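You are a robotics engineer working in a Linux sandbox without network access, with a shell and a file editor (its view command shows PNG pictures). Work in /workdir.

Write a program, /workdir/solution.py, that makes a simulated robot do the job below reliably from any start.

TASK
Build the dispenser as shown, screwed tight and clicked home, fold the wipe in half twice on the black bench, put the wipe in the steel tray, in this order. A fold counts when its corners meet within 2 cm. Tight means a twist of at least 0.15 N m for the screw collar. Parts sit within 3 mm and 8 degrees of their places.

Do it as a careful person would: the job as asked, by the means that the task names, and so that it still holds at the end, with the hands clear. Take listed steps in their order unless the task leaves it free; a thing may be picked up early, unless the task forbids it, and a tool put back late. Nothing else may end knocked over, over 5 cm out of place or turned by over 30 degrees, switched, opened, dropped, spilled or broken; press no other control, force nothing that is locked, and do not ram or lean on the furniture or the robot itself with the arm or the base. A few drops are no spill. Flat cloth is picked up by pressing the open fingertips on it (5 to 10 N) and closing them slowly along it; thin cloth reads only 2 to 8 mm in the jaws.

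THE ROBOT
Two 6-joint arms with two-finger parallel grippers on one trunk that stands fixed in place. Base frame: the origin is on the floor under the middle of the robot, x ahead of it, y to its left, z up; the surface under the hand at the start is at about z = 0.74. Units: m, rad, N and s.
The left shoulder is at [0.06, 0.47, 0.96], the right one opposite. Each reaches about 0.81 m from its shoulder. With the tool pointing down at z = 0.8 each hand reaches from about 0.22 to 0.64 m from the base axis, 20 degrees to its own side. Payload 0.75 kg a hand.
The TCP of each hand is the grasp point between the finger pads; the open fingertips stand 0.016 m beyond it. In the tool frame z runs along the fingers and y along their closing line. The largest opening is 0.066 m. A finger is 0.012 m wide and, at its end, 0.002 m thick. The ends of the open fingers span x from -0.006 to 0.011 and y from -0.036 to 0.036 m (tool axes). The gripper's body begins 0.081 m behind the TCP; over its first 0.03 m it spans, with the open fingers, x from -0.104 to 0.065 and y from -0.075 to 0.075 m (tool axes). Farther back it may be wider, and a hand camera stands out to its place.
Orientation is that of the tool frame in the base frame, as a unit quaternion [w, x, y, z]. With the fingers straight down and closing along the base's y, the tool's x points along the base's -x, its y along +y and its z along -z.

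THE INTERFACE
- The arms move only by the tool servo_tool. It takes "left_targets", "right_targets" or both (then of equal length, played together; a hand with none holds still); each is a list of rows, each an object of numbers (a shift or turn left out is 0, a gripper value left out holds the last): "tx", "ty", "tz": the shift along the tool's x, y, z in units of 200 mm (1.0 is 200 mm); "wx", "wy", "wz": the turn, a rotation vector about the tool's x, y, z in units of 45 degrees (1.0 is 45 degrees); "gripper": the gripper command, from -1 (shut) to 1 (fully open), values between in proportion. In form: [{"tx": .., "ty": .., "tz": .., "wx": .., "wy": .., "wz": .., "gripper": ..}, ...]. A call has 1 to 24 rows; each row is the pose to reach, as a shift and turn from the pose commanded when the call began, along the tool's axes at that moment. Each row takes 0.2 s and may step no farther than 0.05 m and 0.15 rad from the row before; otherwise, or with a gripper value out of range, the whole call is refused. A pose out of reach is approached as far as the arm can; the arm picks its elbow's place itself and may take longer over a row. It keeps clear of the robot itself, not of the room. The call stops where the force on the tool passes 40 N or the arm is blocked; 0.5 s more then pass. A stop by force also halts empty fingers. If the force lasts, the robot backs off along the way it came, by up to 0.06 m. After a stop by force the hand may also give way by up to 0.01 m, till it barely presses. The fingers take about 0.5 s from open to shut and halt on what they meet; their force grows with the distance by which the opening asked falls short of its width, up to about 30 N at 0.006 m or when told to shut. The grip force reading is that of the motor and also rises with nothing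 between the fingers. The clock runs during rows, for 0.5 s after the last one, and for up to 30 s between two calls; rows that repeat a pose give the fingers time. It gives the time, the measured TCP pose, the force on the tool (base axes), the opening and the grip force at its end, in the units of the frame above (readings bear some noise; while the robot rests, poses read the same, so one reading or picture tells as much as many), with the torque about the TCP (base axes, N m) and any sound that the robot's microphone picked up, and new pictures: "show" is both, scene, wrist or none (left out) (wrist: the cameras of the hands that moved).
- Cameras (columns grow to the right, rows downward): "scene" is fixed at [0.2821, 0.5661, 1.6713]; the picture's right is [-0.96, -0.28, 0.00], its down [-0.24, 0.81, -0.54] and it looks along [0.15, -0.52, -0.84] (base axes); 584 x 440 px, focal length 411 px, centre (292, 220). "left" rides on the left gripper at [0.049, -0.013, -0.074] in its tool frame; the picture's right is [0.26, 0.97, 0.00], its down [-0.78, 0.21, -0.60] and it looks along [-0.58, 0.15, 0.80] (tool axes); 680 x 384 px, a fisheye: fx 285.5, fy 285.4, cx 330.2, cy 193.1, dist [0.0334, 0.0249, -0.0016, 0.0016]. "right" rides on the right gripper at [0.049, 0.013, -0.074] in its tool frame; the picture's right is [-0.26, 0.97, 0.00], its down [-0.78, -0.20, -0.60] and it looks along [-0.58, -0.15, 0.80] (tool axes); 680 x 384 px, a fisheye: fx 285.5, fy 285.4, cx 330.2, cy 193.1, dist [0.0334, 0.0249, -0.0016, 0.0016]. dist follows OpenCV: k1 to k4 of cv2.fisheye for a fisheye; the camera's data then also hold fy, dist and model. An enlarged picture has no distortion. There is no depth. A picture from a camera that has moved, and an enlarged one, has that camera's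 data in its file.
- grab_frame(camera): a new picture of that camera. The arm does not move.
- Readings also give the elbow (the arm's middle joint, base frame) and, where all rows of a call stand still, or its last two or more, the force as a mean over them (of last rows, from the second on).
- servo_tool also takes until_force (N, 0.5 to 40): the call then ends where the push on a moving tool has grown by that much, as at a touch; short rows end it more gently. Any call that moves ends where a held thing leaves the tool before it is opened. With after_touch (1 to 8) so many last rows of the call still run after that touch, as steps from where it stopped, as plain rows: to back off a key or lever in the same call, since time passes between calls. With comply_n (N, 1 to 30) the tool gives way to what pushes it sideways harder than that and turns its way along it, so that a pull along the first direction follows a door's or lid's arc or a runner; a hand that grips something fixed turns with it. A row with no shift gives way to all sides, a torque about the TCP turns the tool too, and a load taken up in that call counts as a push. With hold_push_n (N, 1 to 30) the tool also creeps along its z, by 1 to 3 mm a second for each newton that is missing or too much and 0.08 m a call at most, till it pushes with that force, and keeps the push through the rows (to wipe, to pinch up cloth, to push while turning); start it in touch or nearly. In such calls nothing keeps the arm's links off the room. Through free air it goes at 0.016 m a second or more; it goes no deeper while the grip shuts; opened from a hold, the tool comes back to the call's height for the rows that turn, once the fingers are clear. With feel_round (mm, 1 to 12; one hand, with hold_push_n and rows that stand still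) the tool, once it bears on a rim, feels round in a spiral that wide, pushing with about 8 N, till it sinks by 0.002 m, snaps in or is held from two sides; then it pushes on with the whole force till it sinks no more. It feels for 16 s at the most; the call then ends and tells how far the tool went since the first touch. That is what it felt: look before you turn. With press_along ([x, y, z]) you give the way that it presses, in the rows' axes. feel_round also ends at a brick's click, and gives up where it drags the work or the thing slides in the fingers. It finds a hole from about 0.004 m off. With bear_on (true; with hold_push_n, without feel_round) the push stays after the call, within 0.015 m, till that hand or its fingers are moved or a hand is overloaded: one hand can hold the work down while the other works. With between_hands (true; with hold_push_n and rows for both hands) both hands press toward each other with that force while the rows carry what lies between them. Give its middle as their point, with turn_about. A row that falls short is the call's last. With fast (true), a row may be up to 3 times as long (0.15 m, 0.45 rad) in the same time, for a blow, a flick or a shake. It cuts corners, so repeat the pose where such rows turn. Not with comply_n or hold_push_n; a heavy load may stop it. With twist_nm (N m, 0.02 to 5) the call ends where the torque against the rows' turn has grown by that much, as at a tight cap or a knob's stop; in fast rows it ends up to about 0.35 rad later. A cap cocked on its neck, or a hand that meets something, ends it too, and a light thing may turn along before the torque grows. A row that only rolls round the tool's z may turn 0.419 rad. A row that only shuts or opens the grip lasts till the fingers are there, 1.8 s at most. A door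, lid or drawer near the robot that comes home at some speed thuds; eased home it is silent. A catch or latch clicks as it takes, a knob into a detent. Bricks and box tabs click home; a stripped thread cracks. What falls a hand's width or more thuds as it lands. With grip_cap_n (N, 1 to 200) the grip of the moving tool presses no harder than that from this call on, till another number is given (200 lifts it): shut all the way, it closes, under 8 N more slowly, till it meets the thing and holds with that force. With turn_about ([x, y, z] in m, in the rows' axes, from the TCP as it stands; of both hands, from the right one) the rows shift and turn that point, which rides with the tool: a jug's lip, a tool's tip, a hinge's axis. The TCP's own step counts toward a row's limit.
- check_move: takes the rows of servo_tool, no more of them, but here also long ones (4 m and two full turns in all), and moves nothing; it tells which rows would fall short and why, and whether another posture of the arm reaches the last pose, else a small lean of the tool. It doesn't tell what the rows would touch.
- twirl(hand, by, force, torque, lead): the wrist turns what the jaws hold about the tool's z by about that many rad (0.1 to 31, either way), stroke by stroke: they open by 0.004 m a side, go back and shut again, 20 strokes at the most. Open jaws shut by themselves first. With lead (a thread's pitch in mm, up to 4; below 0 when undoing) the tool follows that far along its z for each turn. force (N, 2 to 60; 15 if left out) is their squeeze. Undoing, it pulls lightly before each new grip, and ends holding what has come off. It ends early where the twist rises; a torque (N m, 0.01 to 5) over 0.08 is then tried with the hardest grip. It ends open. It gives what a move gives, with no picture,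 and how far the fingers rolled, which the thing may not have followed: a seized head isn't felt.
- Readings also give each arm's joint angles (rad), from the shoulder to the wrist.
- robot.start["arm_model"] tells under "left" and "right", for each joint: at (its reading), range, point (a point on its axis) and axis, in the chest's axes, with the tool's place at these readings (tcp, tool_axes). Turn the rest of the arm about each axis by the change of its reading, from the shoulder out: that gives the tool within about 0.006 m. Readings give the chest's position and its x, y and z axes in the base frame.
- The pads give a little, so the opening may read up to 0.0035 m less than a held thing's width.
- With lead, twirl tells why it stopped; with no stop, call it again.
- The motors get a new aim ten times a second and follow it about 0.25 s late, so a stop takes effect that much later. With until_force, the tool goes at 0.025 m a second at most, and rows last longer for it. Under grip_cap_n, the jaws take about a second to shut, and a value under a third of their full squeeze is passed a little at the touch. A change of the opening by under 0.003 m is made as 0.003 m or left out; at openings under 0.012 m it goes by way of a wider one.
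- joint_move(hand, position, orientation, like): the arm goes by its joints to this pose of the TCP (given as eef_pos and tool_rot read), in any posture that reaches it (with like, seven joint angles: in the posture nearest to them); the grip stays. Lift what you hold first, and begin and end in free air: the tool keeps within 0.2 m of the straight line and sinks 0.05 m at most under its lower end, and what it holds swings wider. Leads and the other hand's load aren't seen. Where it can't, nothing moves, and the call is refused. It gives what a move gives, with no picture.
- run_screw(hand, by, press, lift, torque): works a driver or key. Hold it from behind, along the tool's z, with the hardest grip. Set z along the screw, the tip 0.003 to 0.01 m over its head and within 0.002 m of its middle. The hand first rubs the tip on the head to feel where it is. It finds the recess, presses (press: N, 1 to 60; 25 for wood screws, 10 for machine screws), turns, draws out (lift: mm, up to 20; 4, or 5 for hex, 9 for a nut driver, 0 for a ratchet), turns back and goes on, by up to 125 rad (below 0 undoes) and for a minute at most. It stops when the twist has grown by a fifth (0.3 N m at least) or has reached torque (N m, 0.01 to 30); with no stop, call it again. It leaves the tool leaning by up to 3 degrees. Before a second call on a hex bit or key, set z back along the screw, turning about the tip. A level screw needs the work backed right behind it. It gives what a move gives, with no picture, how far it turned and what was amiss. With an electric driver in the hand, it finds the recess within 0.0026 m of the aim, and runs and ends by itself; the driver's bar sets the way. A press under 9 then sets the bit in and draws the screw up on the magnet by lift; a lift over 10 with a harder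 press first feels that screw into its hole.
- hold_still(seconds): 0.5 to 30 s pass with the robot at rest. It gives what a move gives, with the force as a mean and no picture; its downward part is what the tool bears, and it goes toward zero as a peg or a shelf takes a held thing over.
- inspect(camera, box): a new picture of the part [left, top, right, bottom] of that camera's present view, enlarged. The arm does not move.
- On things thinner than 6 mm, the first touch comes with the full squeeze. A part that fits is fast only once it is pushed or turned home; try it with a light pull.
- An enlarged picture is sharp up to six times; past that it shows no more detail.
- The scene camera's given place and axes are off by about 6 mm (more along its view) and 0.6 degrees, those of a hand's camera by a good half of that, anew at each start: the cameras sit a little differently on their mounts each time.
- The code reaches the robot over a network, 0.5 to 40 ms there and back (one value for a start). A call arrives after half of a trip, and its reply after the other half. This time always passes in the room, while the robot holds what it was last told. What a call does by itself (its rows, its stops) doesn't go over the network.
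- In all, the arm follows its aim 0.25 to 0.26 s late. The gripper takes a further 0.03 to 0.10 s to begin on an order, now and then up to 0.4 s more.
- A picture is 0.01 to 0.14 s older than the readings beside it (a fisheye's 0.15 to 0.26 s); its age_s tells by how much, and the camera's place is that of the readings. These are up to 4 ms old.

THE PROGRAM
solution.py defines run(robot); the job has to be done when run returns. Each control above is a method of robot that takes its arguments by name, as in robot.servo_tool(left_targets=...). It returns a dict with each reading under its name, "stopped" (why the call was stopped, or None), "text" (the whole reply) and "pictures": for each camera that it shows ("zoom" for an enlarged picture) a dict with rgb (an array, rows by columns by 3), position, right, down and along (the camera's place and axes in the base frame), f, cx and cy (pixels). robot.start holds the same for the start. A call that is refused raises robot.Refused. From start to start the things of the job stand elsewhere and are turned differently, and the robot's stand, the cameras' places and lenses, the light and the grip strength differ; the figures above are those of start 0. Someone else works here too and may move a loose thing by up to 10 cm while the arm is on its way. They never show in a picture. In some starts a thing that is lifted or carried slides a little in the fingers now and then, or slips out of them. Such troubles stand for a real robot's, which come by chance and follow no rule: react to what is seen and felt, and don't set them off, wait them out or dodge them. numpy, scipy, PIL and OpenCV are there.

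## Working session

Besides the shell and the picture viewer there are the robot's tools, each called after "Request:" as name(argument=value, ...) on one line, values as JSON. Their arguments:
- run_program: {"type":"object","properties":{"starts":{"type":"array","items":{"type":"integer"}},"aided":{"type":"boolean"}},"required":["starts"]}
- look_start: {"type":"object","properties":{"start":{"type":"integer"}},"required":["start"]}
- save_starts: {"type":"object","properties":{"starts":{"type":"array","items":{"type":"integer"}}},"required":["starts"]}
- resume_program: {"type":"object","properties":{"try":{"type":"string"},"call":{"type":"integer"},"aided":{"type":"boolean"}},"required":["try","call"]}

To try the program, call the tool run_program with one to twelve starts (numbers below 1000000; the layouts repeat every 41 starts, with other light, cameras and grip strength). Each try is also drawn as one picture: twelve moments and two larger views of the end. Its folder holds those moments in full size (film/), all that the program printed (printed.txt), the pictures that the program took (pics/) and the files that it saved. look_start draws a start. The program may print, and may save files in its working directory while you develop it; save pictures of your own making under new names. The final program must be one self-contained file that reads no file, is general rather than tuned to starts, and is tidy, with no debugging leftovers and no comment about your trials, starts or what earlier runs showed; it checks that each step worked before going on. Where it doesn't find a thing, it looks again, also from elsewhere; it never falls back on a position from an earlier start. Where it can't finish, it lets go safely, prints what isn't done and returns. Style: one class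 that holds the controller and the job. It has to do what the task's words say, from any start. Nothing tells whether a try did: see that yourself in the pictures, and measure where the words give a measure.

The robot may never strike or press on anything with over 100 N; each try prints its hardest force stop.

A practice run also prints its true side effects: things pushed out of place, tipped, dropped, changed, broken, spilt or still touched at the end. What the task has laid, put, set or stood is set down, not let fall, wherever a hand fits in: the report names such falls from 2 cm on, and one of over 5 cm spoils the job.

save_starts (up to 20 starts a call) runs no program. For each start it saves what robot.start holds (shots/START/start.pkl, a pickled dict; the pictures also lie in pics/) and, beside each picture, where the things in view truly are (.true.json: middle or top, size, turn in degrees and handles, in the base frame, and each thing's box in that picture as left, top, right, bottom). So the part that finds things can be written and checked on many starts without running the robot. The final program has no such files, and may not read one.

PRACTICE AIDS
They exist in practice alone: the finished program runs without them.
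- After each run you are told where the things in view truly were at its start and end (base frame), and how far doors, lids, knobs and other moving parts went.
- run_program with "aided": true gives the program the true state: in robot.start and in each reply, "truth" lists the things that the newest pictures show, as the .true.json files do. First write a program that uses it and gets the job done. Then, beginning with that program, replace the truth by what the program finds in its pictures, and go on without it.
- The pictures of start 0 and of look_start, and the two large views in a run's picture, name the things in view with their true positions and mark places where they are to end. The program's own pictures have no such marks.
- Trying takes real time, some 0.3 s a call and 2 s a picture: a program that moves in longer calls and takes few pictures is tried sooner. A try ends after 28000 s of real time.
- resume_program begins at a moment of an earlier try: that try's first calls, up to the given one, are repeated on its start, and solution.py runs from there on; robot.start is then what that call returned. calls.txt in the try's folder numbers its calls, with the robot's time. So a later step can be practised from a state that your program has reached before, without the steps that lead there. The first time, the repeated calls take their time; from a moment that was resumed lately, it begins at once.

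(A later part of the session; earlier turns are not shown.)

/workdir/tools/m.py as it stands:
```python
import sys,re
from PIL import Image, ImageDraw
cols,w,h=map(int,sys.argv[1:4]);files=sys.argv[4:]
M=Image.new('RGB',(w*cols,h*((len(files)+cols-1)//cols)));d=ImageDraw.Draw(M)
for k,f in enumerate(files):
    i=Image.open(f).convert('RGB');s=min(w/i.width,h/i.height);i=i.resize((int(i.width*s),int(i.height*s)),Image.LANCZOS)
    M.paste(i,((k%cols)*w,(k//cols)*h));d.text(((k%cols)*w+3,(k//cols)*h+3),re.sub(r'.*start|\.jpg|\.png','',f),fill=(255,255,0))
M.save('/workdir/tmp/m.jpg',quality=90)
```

View /workdir/tmp/m.jpg

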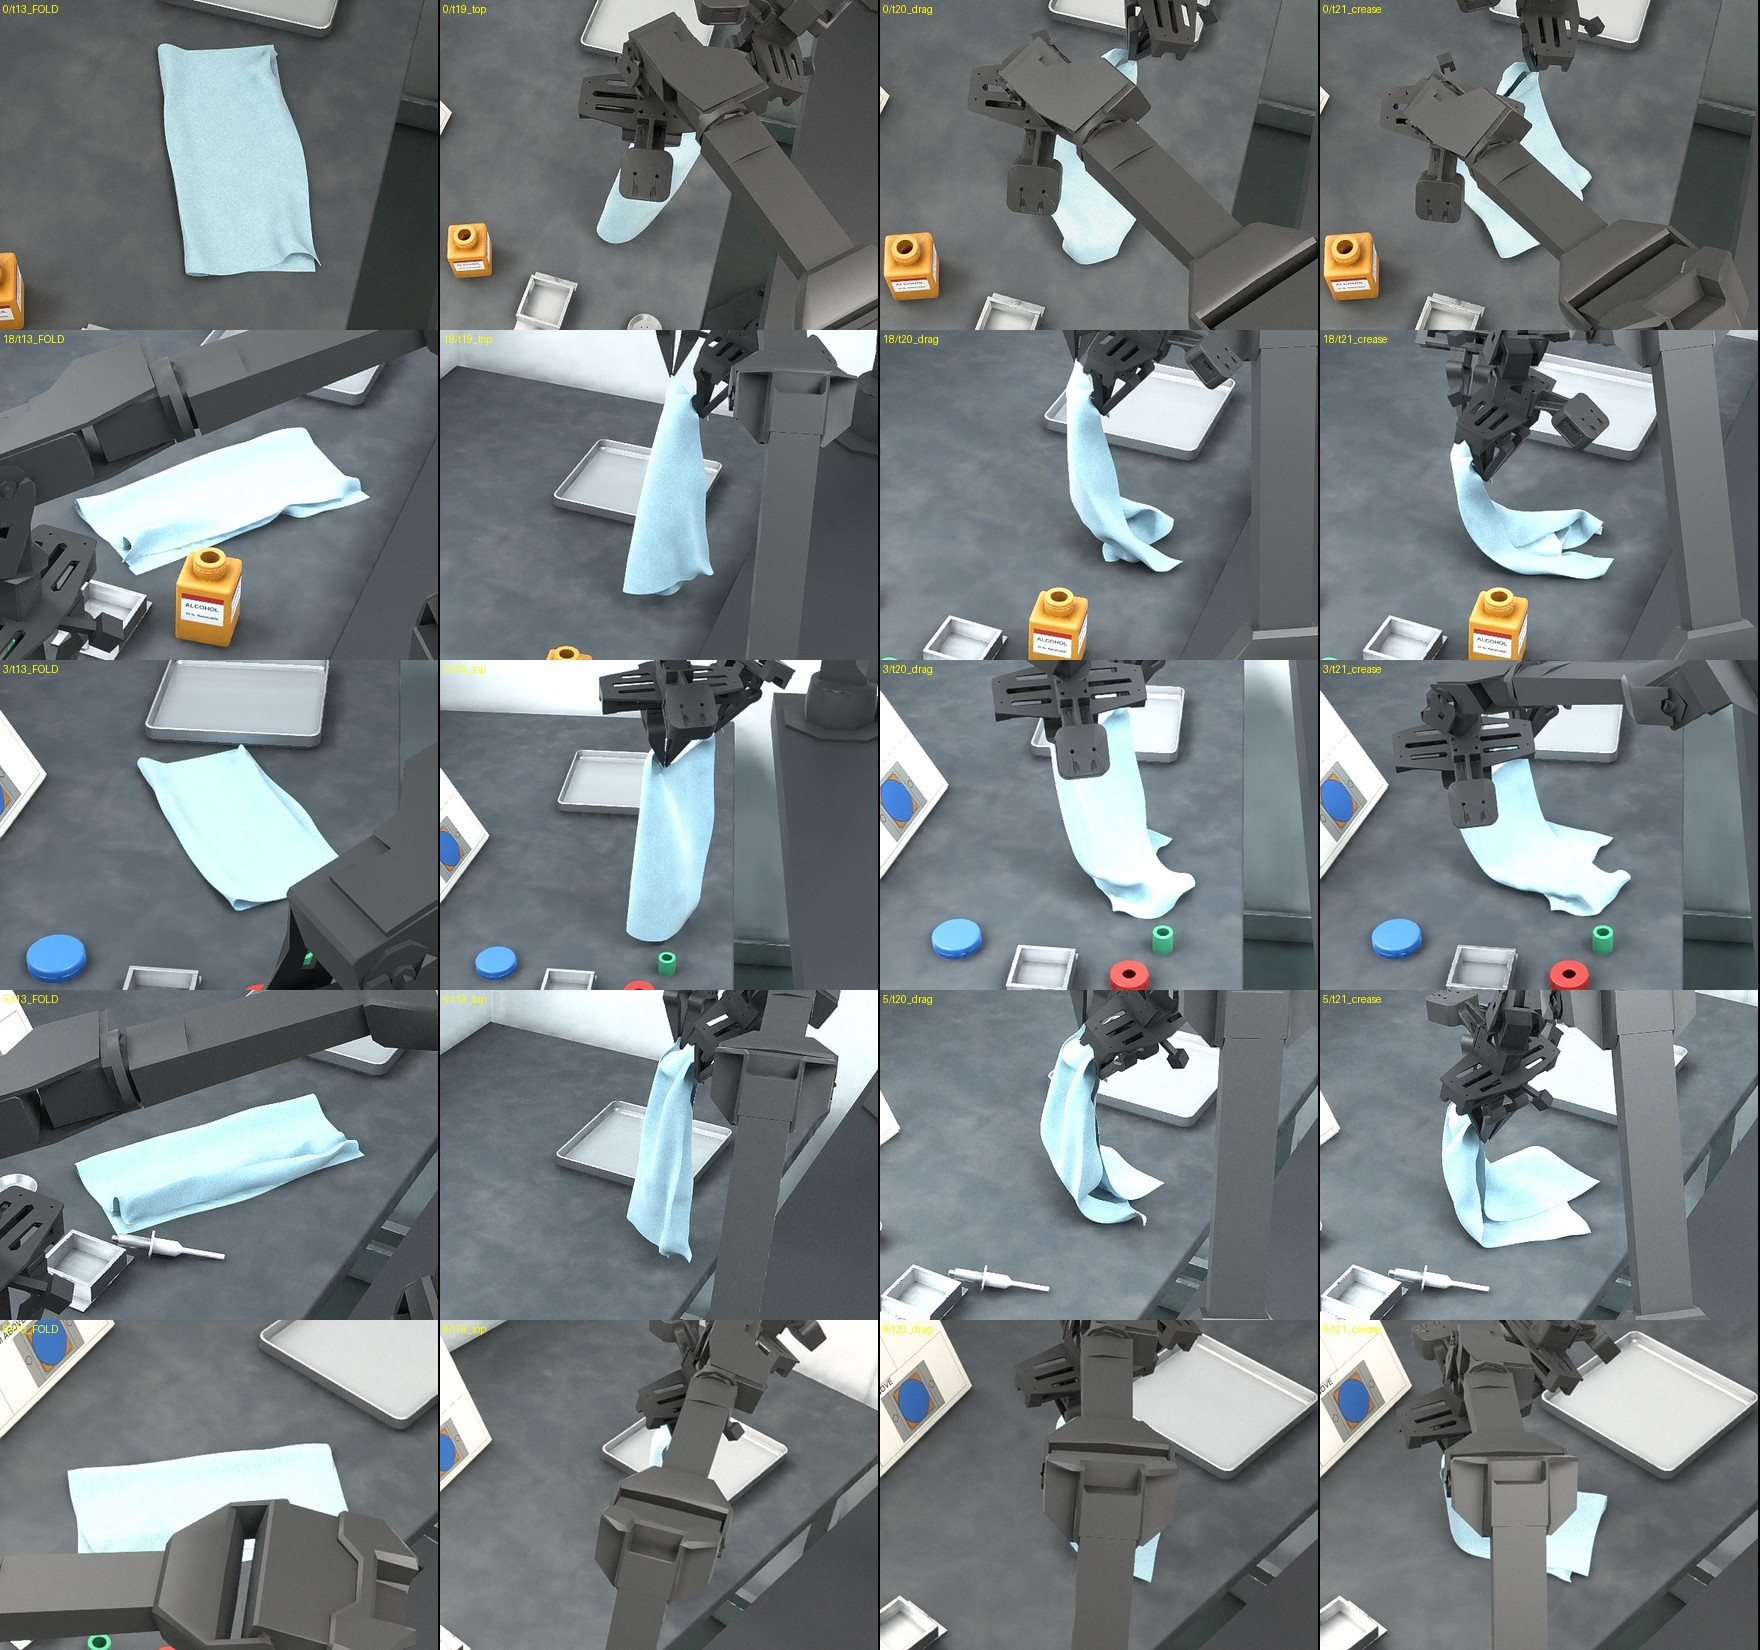

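```bash
cd /workdir; cat > tmp/tr.py <<'E'
import sys,re,numpy as np
run=sys.argv[1]
for s in [0,3,5,9,18,7,8,10,16,4,15,2]:
    L=open(f'runs/{run}_start{s}/log.txt').read().split('\n')
    i=[k for k,l in enumerate(L) if 'OUTLINE' in l][-1]
    O=np.array([list(map(float,m.split())) for m in re.findall(r'\(([-\d ]+)\)',L[i])])
    print('==',s,O[:,:2].astype(int).tolist())
    prev=[l for l in L[:i] if ' WIPE ' in l][-1:]
    for l in prev+L[i:]:
        if ' WIPE ' in l:
            P=np.array([list(map(float,m.split())) for m in re.findall(r'\(([-\d ]+)\)',l)])
            print('  ',l.split()[3].ljust(8),P[3].astype(int),*[(p-P[3]).astype(int) for p in P[:3]])
E
python tmp/tr.py 030
```

```text
== 0 [[521, 218], [651, 73], [519, -44], [392, 102]]
   smooth1  [504 128   1] [ 40 -12   0] [-31 -41   1] [ 9 64 23]
== 3 [[487, 79], [597, -25], [486, -136], [373, -31]]
   smooth1  [486  66   1] [-6  6  0] [3 7 4] [-4  3  9]
   held     [478  74   1] [-7  7  0] [2 7 6] [-7  0  9]
   leg      [403 -77   1] [-9  1  1] [-2  6  7] [-7 -9  9]
   leg      [ 396 -254    5] [-8  1  7] [-1  4  9] [  1 -15   8]
   down     [ 396 -254    5] [-8  1  7] [-1  4  9] [  1 -15   8]
   laid     [ 396 -254    5] [-8  1  6] [-1  5  9] [  0 -14   8]
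   tray     [ 396 -254    5] [-8  1  6] [-1  5  9] [  0 -14   8]
   smooth2  [ 416 -255    5] [-8  3  2] [-1  5  6] [ -7 -13   7]
   smooth2  [ 416 -255    5] [-8  3  2] [-1  5  6] [ -7 -13   7]
   end      [ 416 -255    5] [-8  3  2] [-1  5  6] [ -7 -13   7]
== 5 [[465, 108], [589, 23], [468, -111], [356, -3]]
   smooth1  [457  87   1] [-8  6  0] [17 11  2] [ 6 13  2]
   held     [479  92   1] [-8  6  2] [12  4  4] [-4  3  2]
   leg      [420 -25   1] [-10   1   2] [ 6 11  4] [-6  0  2]
   leg      [ 418 -199    5] [-9 -1  2] [9 4 7] [-7 -5  5]
   down     [ 418 -199    5] [-9 -1  2] [9 4 7] [-7 -5  5]
   laid     [ 418 -199    5] [-9 -1  2] [9 5 7] [-8 -4  4]
   tray     [ 418 -199    5] [-9 -1  2] [9 5 7] [-8 -4  4]
   smooth2  [ 470 -168   19] [-14   0   5] [ 9  5 14] [-15   5  11]
   smooth2  [ 470 -168   19] [-14   0   5] [ 9  5 14] [-15   5  11]
   end      [ 470 -168   19] [-14   0   5] [ 9  5 14] [-15   5  11]
== 9 [[492, 116], [577, -7], [445, -97], [356, 43]]
   smooth1  [482  94   1] [-10   1   1] [9 4 1] [ 9 19  1]
   held     [491  96   1] [-10   0   1] [9 6 2] [ 4 19  0]
   leg      [413 -49   1] [-7 -7  1] [ 0 11  2] [-13  16   0]
   leg      [ 414 -232    5] [-4 -4  0] [ 0 16  4] [-14  18   0]
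   down     [ 415 -232    5] [-4 -3  0] [ 0 18  4] [-13  20   0]
   laid     [ 415 -231    5] [-4 -4  0] [ 0 17  5] [-13  19   1]
   tray     [ 415 -231    5] [-4 -4  0] [ 0 17  5] [-13  19   1]
   smooth2  [ 429 -232    5] [-4 -2  0] [ 1 19  4] [-16  17   0]
   smooth2  [ 429 -232    5] [-4 -2  0] [ 1 19  4] [-16  17   0]
   end      [ 429 -232    5] [-4 -2  0] [ 1 19  4] [-16  17   0]
== 18 [[543, 78], [602, -59], [443, -117], [388, 33]]
   smooth1  [524  58   1] [ 1 11  0] [24 15  0] [19 13  1]
   held     [522  60   1] [-3 12  0] [20 20  0] [ 4 11  4]
   leg      [398 -39   1] [-9  8  0] [ 4 29  1] [-6 11  8]
   leg      [ 378 -232    5] [-10   4   1] [-2 29  4] [-9 10 10]
   down     [ 378 -230    5] [-11   5   0] [-2 30  4] [-10  12  10]
   laid     [ 378 -229    5] [-11   4   1] [-2 29  3] [-12   9  12]
   tray     [ 378 -229    5] [-11   4   1] [-2 29  3] [-12   9  12]
   smooth2  [ 427 -180    4] [-7  4  1] [-3  4 16] [-9 12 26]
   smooth2  [ 427 -180    4] [-7  4  1] [-3  4 16] [-9 12 26]
   end      [ 427 -180    4] [-7  4  1] [-3  4 16] [-9 12 26]
== 7 [[455, 74], [585, -2], [501, -144], [367, -46]]
   smooth1  [460  57   1] [-7 -5  0] [4 3 1] [-4 15  4]
   held     [462  64   1] [-8 -4  0] [1 1 6] [-11   8   4]
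   leg      [390 -96   1] [-3 -9  0] [1 0 6] [-13  -1   3]
   leg      [ 388 -272    5] [ 0 -5  1] [ 4 -5  8] [-10  -5   7]
   down     [ 388 -271    5] [ 0 -5  1] [ 4 -5  8] [-10  -6   7]
   laid     [ 388 -271    5] [ 0 -6  1] [ 4 -5  8] [-11  -6   7]
   tray     [ 388 -271    5] [ 0 -6  1] [ 4 -5  8] [-11  -6   7]
   smooth2  [ 412 -270    5] [-1 -5  1] [ 3 -5  7] [-16  -6   2]
   smooth2  [ 412 -270    5] [-1 -5  1] [ 3 -5  7] [-16  -6   2]
   end      [ 412 -270    5] [-1 -5  1] [ 3 -5  7] [-16  -6   2]
== 8 [[487, 107], [575, -30], [435, -115], [357, 24]]
   smooth1  [487  75   1] [ 6 14  1] [-22  17   4] [ 4 12 12]
   held     [495  77   1] [ 5 14  0] [-23  17   4] [-23  13   7]
   leg      [369 -36   1] [-7 13  1] [-27  -7   5] [-28 -11   4]
   leg      [ 358 -213    5] [-10  13   5] [-28  -8   5] [-31 -20   4]
   down     [ 358 -213    5] [-10  13   5] [-28  -8   5] [-31 -20   4]
   laid     [ 358 -213    5] [-10  13   5] [-28  -9   5] [-30 -20   4]
   tray     [ 358 -213    5] [-10  13   5] [-28  -9   5] [-30 -20   4]
   smooth2  [ 358 -216    5] [-8 14  1] [-27  -7   4] [-26 -14   3]
   smooth2  [ 358 -216    5] [-8 14  1] [-27  -7   4] [-26 -14   3]
   end      [ 358 -216    5] [-8 14  1] [-27  -7   4] [-26 -14   3]
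== 10 [[524, 157], [622, 35], [495, -51], [418, 86]]
   smooth1  [530 131   1] [-4  9 11] [12 -2  2] [-15  17   2]
   held     [536 121   1] [-5 11  9] [12 -2  2] [-15  18   0]
   leg      [432 -48   1] [-8  9  8] [13  3  1] [-19  19   0]
   leg      [ 424 -218    8] [-10   2  11] [8 2 1] [-32   9  -3]
   down     [ 424 -219    8] [-10   2  11] [8 3 1] [-32   9  -3]
   laid     [ 425 -218    8] [-11   2  12] [7 2 1] [-34   8  -3]
   tray     [ 425 -218    8] [-11   2  12] [7 2 1] [-34   8  -3]
   smooth2  [ 437 -220    8] [-10   5  11] [ 7  3 -1] [-36  10  -3]
   smooth2  [ 437 -220    8] [-10   5  11] [ 7  3 -1] [-36  10  -3]
   end      [ 437 -220    8] [-10   5  11] [ 7  3 -1] [-36  10  -3]
== 16 [[514, 106], [621, 3], [502, -110], [392, 0]]
   smooth1  [495  77   0] [9 8 1] [16 25  2] [16 25  4]
   held     [507  85   0] [7 9 1] [14 24  1] [ 5 20  6]
   leg      [ 395 -103    0] [-3 11  1] [-11  25   1] [-13  16   6]
   leg      [ 391 -277    4] [-3  8  2] [-14  22   3] [-22   4   3]
   down     [ 391 -277    4] [-3  8  2] [-14  22   3] [-22   4   3]
   laid     [ 391 -277    4] [-3  9  1] [-14  23   2] [-21   6   3]
   tray     [ 391 -277    4] [-3  9  1] [-14  23   2] [-21   6   3]
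   smooth2  [ 406 -285    4] [-4  9  1] [-14  26   1] [-16  10   3]
   smooth2  [ 406 -285    4] [-4  9  1] [-14  26   1] [-16  10   3]
   end      [ 406 -285    4] [-4  9  1] [-14  26   1] [-16  10   3]
== 4 [[509, 101], [579, -34], [444, -106], [371, 35]]
   smooth1  [497  85   1] [-2  9  0] [ 7 10  9] [6 7 9]
   held     [502  91   1] [-1  9  0] [ 5 10  9] [4 6 9]
   leg      [366 -83   1] [-8  5  0] [-4 11  8] [-2  7  9]
   leg      [ 352 -259    5] [-9  2  2] [-7  1  7] [-4 -2  7]
   down     [ 352 -259    5] [-9  2  2] [-7  1  7] [-4 -2  7]
   laid     [ 352 -258    5] [-9  1  2] [-6  1  7] [-4 -2  7]
   tray     [ 352 -258    5] [-9  1  2] [-6  1  7] [-4 -2  7]
   smooth2  [ 358 -267    5] [-9  1  2] [-6  1  6] [-4 -3  6]
   smooth2  [ 358 -267    5] [-9  1  2] [-6  1  6] [-4 -3  6]
   end      [ 358 -267    5] [-9  1  2] [-6  1  6] [-4 -3  6]
== 15 [[481, 121], [590, -5], [488, -94], [368, 15]]
   smooth1  [480  94   0] [ 0 -2  1] [10  5  8] [ 1 24  7]
   held     [484  90   0] [ 1 -1  1] [12  8  7] [ 3 27  7]
   leg      [ 416 -103    0] [2 1 1] [ 4 16  7] [-16  26   6]
   leg      [ 413 -277    4] [ 0 -6  1] [ 0 14  7] [-21  23   9]
   down     [ 413 -277    4] [ 0 -6  1] [ 0 14  7] [-21  23   9]
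   laid     [ 414 -276    4] [-1 -7  1] [-1 13  7] [-21  22   9]
   tray     [ 414 -276    4] [-1 -7  1] [-1 13  7] [-21  22   9]
   smooth2  [ 387 -269    5] [ 1 -5  1] [-4 15  7] [-18  40   0]
   smooth2  [ 387 -269    5] [ 1 -5  1] [-4 15  7] [-18  40   0]
   end      [ 387 -269    5] [ 1 -5  1] [-4 15  7] [-18  40   0]
== 2 [[478, 67], [593, -39], [474, -146], [359, -30]]
   smooth1  [481  56   1] [6 2 0] [-5 -3  1] [-8  5  2]
   held     [487  65   1] [6 2 0] [-5 -3  1] [-10   4   2]
   leg      [433 -89   1] [3 6 0] [-1 -5  1] [-9 -5  2]
   leg      [ 442 -259    6] [2 1 1] [-2 -9  0] [-11  -8   5]
   down     [ 442 -260    6] [3 2 1] [-2 -8  0] [-11  -7   5]
   laid     [ 442 -260    6] [3 2 1] [-2 -8  0] [-11  -7   5]
   tray     [ 442 -260    6] [3 2 1] [-2 -8  0] [-11  -7   5]
   smooth2  [ 466 -276    5] [2 5 0] [-3 -3  0] [-21  -8   4]
   smooth2  [ 466 -276    5] [2 5 0] [-3 -3  0] [-21  -8   4]
   end      [ 466 -276    5] [2 5 0] [-3 -3  0] [-21  -8   4]
```

```bash
cd /workdir; ls -d runs/02[1-8]* | tr '\n' ' '; ls dev; ls runs/025_start0 | tr '\n' ' '; tail -40 runs/025_start0/solution.py | cut -c1-260
```

```text
runs/021_start0 runs/021_start10 runs/021_start12 runs/021_start15 runs/021_start18 runs/021_start2 runs/021_start3 runs/021_start4 runs/021_start5 runs/021_start7 runs/021_start8 runs/021_start9 runs/022_start0 runs/022_start10 runs/022_start12 runs/022_start15 runs/022_start18 runs/022_start2 runs/022_start3 runs/022_start4 runs/022_start5 runs/022_start7 runs/022_start8 runs/022_start9 runs/023_start0 runs/023_start10 runs/023_start12 runs/023_start15 runs/023_start18 runs/023_start2 runs/023_start3 runs/023_start4 runs/023_start5 runs/023_start7 runs/023_start8 runs/023_start9 runs/024_start0 runs/024_start10 runs/024_start12 runs/024_start15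 runs/024_start18 runs/024_start2 runs/024_start3 runs/024_start4 runs/024_start5 runs/024_start7 runs/024_start8 runs/024_start9 runs/025_start0 runs/025_start10 runs/025_start12 runs/025_start15 runs/025_start18 runs/025_start2 runs/025_start3 runs/025_start4 runs/025_start5 runs/025_start7 runs/025_start8 runs/025_start9 runs/026_start0 runs/026_start10 runs/026_start12 runs/026_start15 runs/026_start18 runs/026_start2 runs/026_start3 runs/026_start4 runs/026_start5 runs/026_start7 runs/026_start8 runs/026_start9 runs/027_start0 runs/027_start10 runs/027_start12 runs/027_start15 runs/027_start18 runs/027_start2 runs/027_start3 runs/027_start4 runs/027_start5 runs/027_start7 runs/027_start8 runs/027_start9 runs/028_start0 runs/028_start10 runs/028_start12 runs/028_start15 runs/028_start18 runs/028_start2 runs/028_start3 runs/028_start4 runs/028_start5 runs/028_start7 runs/028_start8 runs/028_start9 asm1.py
cache.py
cloth1.py
cloth10.py
cloth11.py
cloth12.py
cloth13.py
cloth2.py
cloth3.py
cloth4.py
cloth5.py
cloth6.py
cloth7.py
cloth8.py
cloth9.py
cloth_util.py
fine1.py
fine2.py
grip1.py
peck1.py
spy.py
survey0.py
util.py
calls.txt film film.png log.txt pics printed.txt solution.py t00.pkl t00_corner.jpg t01.pkl t01_corner.jpg t02_held.jpg t03_held.jpg t04_crease.jpg t05.pkl t05_corner.jpg t06.pkl t06_corner.jpg t07_mid.jpg t08.pkl t08_corner.jpg t09.pkl t09_corner.jpg t10_down.jpg t11_down.jpg t12_down.jpg t13_open.jpg t14_laid.jpg t15_laid.jpg t16.pkl t16_wipe.jpg t17_fold1.jpg t18.pkl t18_corner.jpg t19.pkl t19_corner.jpg t20_held.jpg t21_held.jpg t22_crease.jpg t23.pkl t23_corner.jpg t24.pkl t24_corner.jpg t25_mid.jpg t26.pkl t26_corner.jpg t27.pkl t27_corner.jpg t28_down.jpg t29_down.jpg t30_down.jpg t31_open.jpg t32_laid.jpg t33_laid.jpg t34.pkl t34_wipe.jpg t35_fold2.jpg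 t36_held.jpg t37_mid.jpg t38_down.jpg t39_open.jpg t40_laid.jpg t41_tray.jpg     j.note('SEEN',route.arm.name,'vision',None if miss is None else (miss@R)[:2],'truth',*[(x@R) for x in low])
    return miss if miss is not None and (t is None or norm(miss-t)<0.012) else t if t is not None else np.zeros(3)
Cloth.seen=seen
old_probe=Cloth.probe
def probe(j,name,tag,arms=()):
    old_probe(j,name,tag,arms)
    if name=='wipe' and tag not in('shut',):
        for r in j.routes:
            C=r.source if tag in('set','held') else r.target;tip=apply(j.tool(r.arm),TIP);c=j.own+j.gauge
            near=[p for p in c if norm(p-tip)<0.09 or norm(p-C[:3,3])<0.09]
            j.note('AT',j.phase,tag,r.arm.name[0],'tip',rel(j,C,tip),'corners',*[rel(j,C,p) for p in near],'w','%.1f'%(r.arm.width*1000))
Cloth.probe=probe
def gaps(j,tag):
    j.shot(tag,j.wc,0.17);c=j.own;j.note('GAPS',tag,[round(1000*norm((c[a]-c[b]))) for a in range(4) for b in range(a)])
LIST=[0,3,5,9,18,7,8,10,12,4,15,2]


def variant(k):
    F,S=FIRST_FOLD,SECOND_FOLD
    F.slack=(0.014,0.024)[k%2];S.slack=(0.014,0.024)[k%2]
    sw=(1.4,0.6)[(k//2)%2];a=(0.6,0.6,0.3)[k//4];h=(0.022,0.035,0.022)[k//4]
    S.lean=(0.6,0.6,0) if k<8 else (0.45,0.45,0)
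    S.lay=[(0.2,0.014,0.115,0.2*sw,-0.6*a,0.7,2)]
    S.close=[(0.13,0.014,0.12,0.5*sw,0,0.7,1),(0.08,0.014,0.095,0.75*sw,a/2,0.7,1),(0.04,0.014,0.055,0.9*sw,0.8*a,0.6,1),(0.012+h/2,0.014,h,sw,a,0.6,3)]
HANG=Record(gap=np.inf,facing=(1,1,0),opening=OPENING,bite=(0.016,0.016,0),slide=(0.01,0.01,0),lean=(0,0,0),care=2,slack=0.016,
    lay=[(0.145,0.145,0.22,0,0,0,1)],close=[(0.1,0.1,0.135,0,0,0,1),(0.016,0.016,0.016,0,0,0,2)])
def hang(j):
    C=j.corner(j.wipe,0,1);outline=apply(j.places['tray'].pose,square(0,72))
    r=min([j.plan_route(j.right,C,j.corner(outline,i,i-int(np.sign(np.linalg.det(C)))),HANG,300) for i in range(4)],key=lambda r:r.cost+0.1*getattr(r,'turn',0)**2)
    routes=j.routes=[r];j.pinch(routes);up=j.displaced(r.stance,r.source[:3,:3]@[0.07,0.07,0.19]);j.carry([[r.stance],[up]],0.02);r.stance=up
    j.follow(routes,HANG.lay,0.025);j.probe('wipe','mid');j.follow(routes,HANG.close);j.probe('wipe','down');j.release(routes)
def main(j,robot):
    L,R=j.arms;j.robot=Spy(robot,j);j.begin();k=LIST.index(j.layout);variant(k);j.map_room()
    j.phase=1;p=j.plan_first_fold(j.wipe);j.note('PLAN',p.cost);j.fold(p)
    j.phase=2;j.find_wipe();gaps(j,'fold1');j.note('OUTLINE',j.mm(j.wipe),'hull',(j.hull*1000).round().astype(int).tolist())
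    p=j.plan_second_fold(j.wipe,500);j.note('PLAN',p.cost);j.fold(p)
    j.phase=3;j.find_wipe();gaps(j,'fold2');j.note('OUTLINE',j.mm(j.wipe),'hull',(j.hull*1000).round().astype(int).tolist())
    if k%3==2:hang(j)
    else:p=j.plan_laying(j.wipe,300);j.note('PLAN',p.cost);j.lay_in_tray(p)
    j.park(R);gaps(j,'tray')
```

```bash
cd /workdir; f=""; for s in 0 7 10 18; do d=runs/025_start$s; f="$f $(ls $d/*_crease.jpg | sed -n 2p) $(ls $d/*_mid.jpg | sed -n 2p) $(ls $d/*_down.jpg | sed -n 4,6p) $(ls $d/*_fold2.jpg)"; done; python tools/m.py 6 320 260 $f; for s in 0 3 5 9 18 7 8 10 12 4 15 2; do echo "$s $(grep -E 'AT 2 down l' runs/025_start$s/log.txt | head -1| cut -d' ' -f7-) | $(grep -E 'AT 2 laid l' runs/025_start$s/log.txt | head -1| sed 's/.*corners//;s/ w .*//') $(grep GAPS runs/025_start$s/log.txt | cut -d' ' -f4- | tail -2| tr '\n' ' ')"; done
```

```text
0 tip (24 17 30) corners (2 -5 2) (23 20 46) (26 19 44) (-3 5 1) w 2.2 |  (4 -6 1) (-19 -24 9) (-6 -22 11) (-3 6 1) fold2 (31 21 14 13 36 29) tray (28 20 23 12 32 31) 
3 tip (17 14 27) corners (-1 -2 1) (13 11 34) (23 20 36) (-3 3 0) w 2.2 |  (-9 2 1) (-41 -1 6) (12 17 33) (-8 8 1) fold2 (34 42 64 6 36 39) tray (35 33 8 9 44 42) 
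5 tip (21 10 22) corners (8 18 3) (21 15 16) (26 10 26) (7 3 1) w 2.0 |  (9 17 3) (-13 6 15) (-9 5 19) (7 3 1) fold1 (278 295 18 9 285 302) fold2 (29 28 5 15 24 24) 
9 tip (21 13 25) corners (6 -6 1) (18 12 30) (25 12 30) (-2 14 1) w 1.9 |  (2 1 1) (-50 12 19) (-38 18 15) (-5 22 1) fold2 (55 45 14 21 50 37) tray (56 45 13 22 51 38) 
18 tip (26 13 40) corners (-1 0 2) (28 14 41) (28 14 47) (-3 11 1) w 1.3 |  (1 -5 3) (-43 5 17) (6 8 25) (-3 11 1) fold2 (47 26 50 16 45 26) tray (48 22 48 17 44 25) 
7 tip (24 12 37) corners (9 -22 1) (24 14 45) (25 15 47) (-8 6 1) w 1.9 |  (9 -24 1) (-40 -27 9) (-20 -8 4) (-8 6 0) fold1 (287 293 6 13 296 302) fold2 (50 32 29 33 49 20) 
8 tip (28 11 37) corners (5 14 2) (12 17 32) (33 7 44) (-3 2 1) w 2.2 |  (5 14 2) (-15 4 20) (-14 -4 21) (-3 2 1) fold1 (280 298 20 10 286 304) fold2 (30 34 8 15 23 24) 
10 tip (27 11 37) corners (0 -2 11) (29 8 42) (30 6 46) (0 10 1) w 2.4 |  (-2 -4 1) (-39 -11 10) (-23 -8 11) (0 10 1) fold1 (295 302 9 7 296 303) fold2 (40 25 17 15 47 33) 
12 tip (22 13 25) corners (60 27 8) w 8.6 |  (48 16 14) fold2 (178 153 95 35 146 118) tray (263 248 61 272 94 45) 
4 tip (19 14 26) corners (8 6 1) (21 12 41) (25 17 37) (-3 5 0) w 2.0 |  (4 14 2) (-31 6 18) (-4 -3 30) (-4 15 1) fold2 (41 34 31 8 34 34) tray (40 27 16 28 37 34) 
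15 tip (21 13 24) corners (-3 -10 3) (28 11 27) (29 9 29) (-5 7 1) w 1.5 |  (-2 -11 3) (17 9 8) (45 11 13) (-5 7 1) fold2 (29 55 29 18 24 53) tray (50 32 19 23 46 33) 
2 tip (21 14 26) corners (0 -2 1) (11 20 16) (27 7 34) (0 4 1) w 2.2 |  (0 -2 1) (-14 16 16) (65 17 11) (0 4 1) fold2 (27 70 80 6 24 68) tray (114 110 215 54 83 136) 
```

View /workdir/tmp/m.jpg

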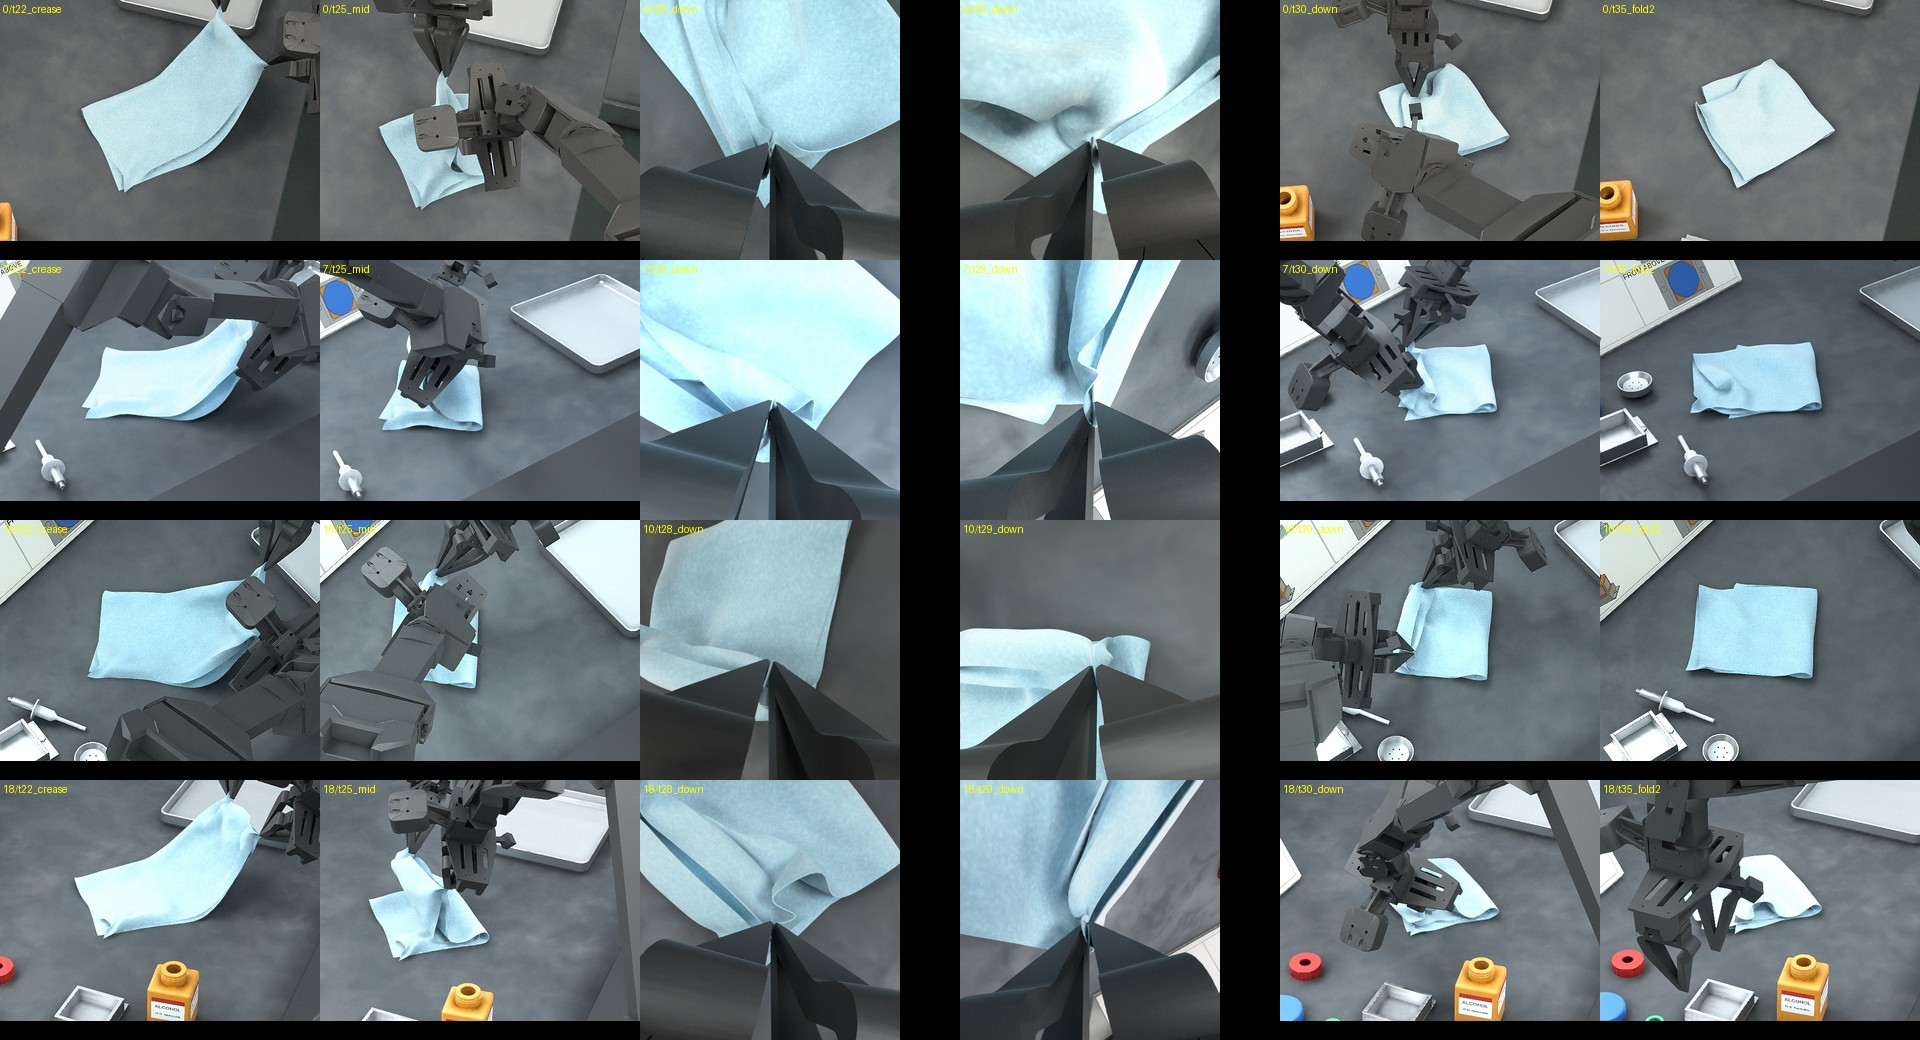

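```bash
cd /workdir; f=""; for s in 0 3 5 9 18 7 8 10 4 15 2; do d=runs/031_start$s; for p in "1 peer" "2 peer"; do n=$(grep "STACK $p" $d/log.txt | grep "(0 0 " | tail -1 | sed 's/.*#\([0-9]*\).*/\1/'); f="$f $d/t${n}_peer.jpg"; done; done; python tools/m.py 6 330 330 $f; python -c "
import cv2;print(cv2.imread('runs/031_start0/t25_peer.jpg').shape)"; sed -n 1,110p src/30_vision.py
```

```text
(680, 680, 3)

    # ------------------------------------------------------------------ cameras

    def make_view(self, arm, picture):
        """A hand camera's picture with the readings that belong to it."""
        q = self.backward(arm, self.given_pose(picture) @ inverse(arm.mount))
        return Record(arm=arm, q=q, width=arm.width, rgb=picture['rgb'] * arm.balance, dist=picture.get('dist'),
                      focal=np.array([picture['f'], picture.get('fy', picture['f'])]),
                      centre=np.array([picture['cx'], picture['cy']]) - 0.5, pose=self.camera(arm, q))

    def look(self, arm, points=None):
        """A picture from the resting hand, enlarged round these points if any are given."""
        if not arm.rested:
            self.call('hold_still', seconds=0.5)
            arm.rested = True
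        if points is None:
            return self.make_view(arm, self.robot.grab_frame(camera=arm.name)['pictures'][arm.name])
        whole = self.imagine(arm, self.tool(arm))
        limit = np.array(whole.rgb.shape[1::-1])
        pixels = np.clip(self.project(whole, points), 0, limit)
        half = np.clip(np.ptp(pixels, axis=0).max() / 2 + 18, 56, limit[1] / 2)
        middle = np.clip((pixels.min(0) + pixels.max(0)) / 2, half, limit - half)
        reply = self.robot.inspect(camera=arm.name, box=np.r_[middle - half, middle + half].round().tolist())
        return self.make_view(arm, reply['pictures']['zoom'])

    def imagine(self, arm, T):
        """The geometry of the view that the hand would have at this pose."""
        q = self.joints(arm, T)
        return Record(**{**vars(arm.lens), 'q': q, 'width': arm.width, 'pose': self.camera(arm, q)})

    @staticmethod
    def white_balance(rgb):
        """Gains that take the colour cast out of a picture of mostly grey things."""
        pixels = rgb[(rgb.min(2) > 35) & (rgb.max(2) < 160)].astype(np.float32)
        return 1 / np.median(pixels / pixels.mean(1, keepdims=True), axis=0)

    def camera(self, arm, q=None, errors=None):
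        """Where the hand's camera truly is."""
        errors = arm.errors if errors is None else errors
        return self.tool(arm, q, errors) @ turned(shifted(arm.mount, errors[9:12]), errors[12:15])

    @staticmethod
    def project(view, points):
        p = apply(inverse(view.pose), points)
        if view.dist is None:
            return p[..., :2] / np.maximum(p[..., 2:], 1e-6) * view.focal + view.centre
        angle = np.arctan2(norm(p[..., :2]), p[..., 2])
        bent = angle * np.polyval([*view.dist[::-1], 1.0], angle ** 2)
        return unit(p[..., :2]) * bent[..., None] * view.focal + view.centre

    @staticmethod
    def rays(view, pixels):
        """Directions (base axes) in which these pixels look."""
        p = (np.asarray(pixels, float) - view.centre) / view.focal
        if view.dist is None:
            angle = np.arctan(norm(p))
        else:
            table = np.linspace(0, 1.5, 600)
            angle = np.interp(norm(p), table * np.polyval([*view.dist[::-1], 1.0], table ** 2), table)
        local = np.concatenate([unit(p) * np.sin(angle)[..., None], np.cos(angle)[..., None]], axis=-1)
        return local @ view.pose[:3, :3].T

    def on_plane(self, view, pixels, height):
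        rays, eye = self.rays(view, pixels), view.pose[:3, 3]
        return eye + rays * ((height - eye[2]) / np.minimum(rays[..., 2:], -0.02))

    def in_sight(self, view, points, margin=3):
        """Which points lie in the picture and not behind the hand's own fingers."""
        pixels = self.project(view, points)
        rows, columns = view.rgb.shape[:2]
        seen = np.all((pixels > margin) & (pixels < np.array([columns, rows]) - 1 - margin), axis=-1)
        seen &= unit(points - view.pose[:3, 3]) @ view.pose[:3, 2] > np.cos(1.08)
        to_tool = inverse(self.tool(view.arm, view.q))
        local, eye = apply(to_tool, points), apply(to_tool, view.pose[:3, 3])
        for side in (1, -1):
            for planes in FINGER_FACES:
                mirror, gap = np.array([1, side, 1]), Y * view.width / 2
                seen &= ~pierces(planes, local * mirror - gap, eye * mirror - gap, skin=-0.001)
        return seen

    @staticmethod
    def tint(rgb, hue):
        """How strongly (0 to 1) pixels have a hue, given as (degrees, tolerance)."""
        hsv = cv2.cvtColor(np.asarray(rgb, np.float32), cv2.COLOR_RGB2HSV)
        near = np.clip(2 - np.abs(wrap(hsv[..., 0] - hue[0], 360)) / hue[1] * 1.5, 0, 1)
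        return near * hsv[..., 1] * hsv[..., 2] / (hsv[..., 2] + 15)

    # ------------------------------------------------------------------ fitting shapes to pictures

    def edges(self, view, form, T, others=(), count=130):
        """Visible edge points of a shape, their tangents (both in its frame), and which of them outline it."""
        eye = apply(inverse(T), view.pose[:3, 3])
        axes = turn(swing(Z, unit(form.middle - eye)))
        spacing = 2 * np.pi * form.size / count
        pieces = []
        for body in form.bodies:
            flat = (body - eye) @ axes
            hull = cv2.convexHull((flat[:, :2] / flat[:, 2:] * 1000).astype(np.float32), returnPoints=False)[:, 0]
            pieces.append(resample(body[hull], spacing))
        pieces += [resample(line, spacing) for line in form.lines + form.sunk]
        source = np.concatenate([np.full(len(points), i) for i, (points, _) in enumerate(pieces)])
        points, tangents = (np.vstack(each) for each in zip(*pieces))
        seen, outline = np.ones(len(points), bool), source < len(form.bodies)
        for i, planes in enumerate(form.faces):
            seen &= ~pierces(planes, points, eye)
            outline &= (source == i) | ~pierces(planes, points, eye, skin=-0.0003, behind=1.0)
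        if form.sunk:
            height, radius = form.mouth
            through = points + (eye - points) * ((height - points[:, 2]) / (eye[2] - points[:, 2]))[:, None]
            sunk = source >= len(form.bodies) + len(form.lines)
```

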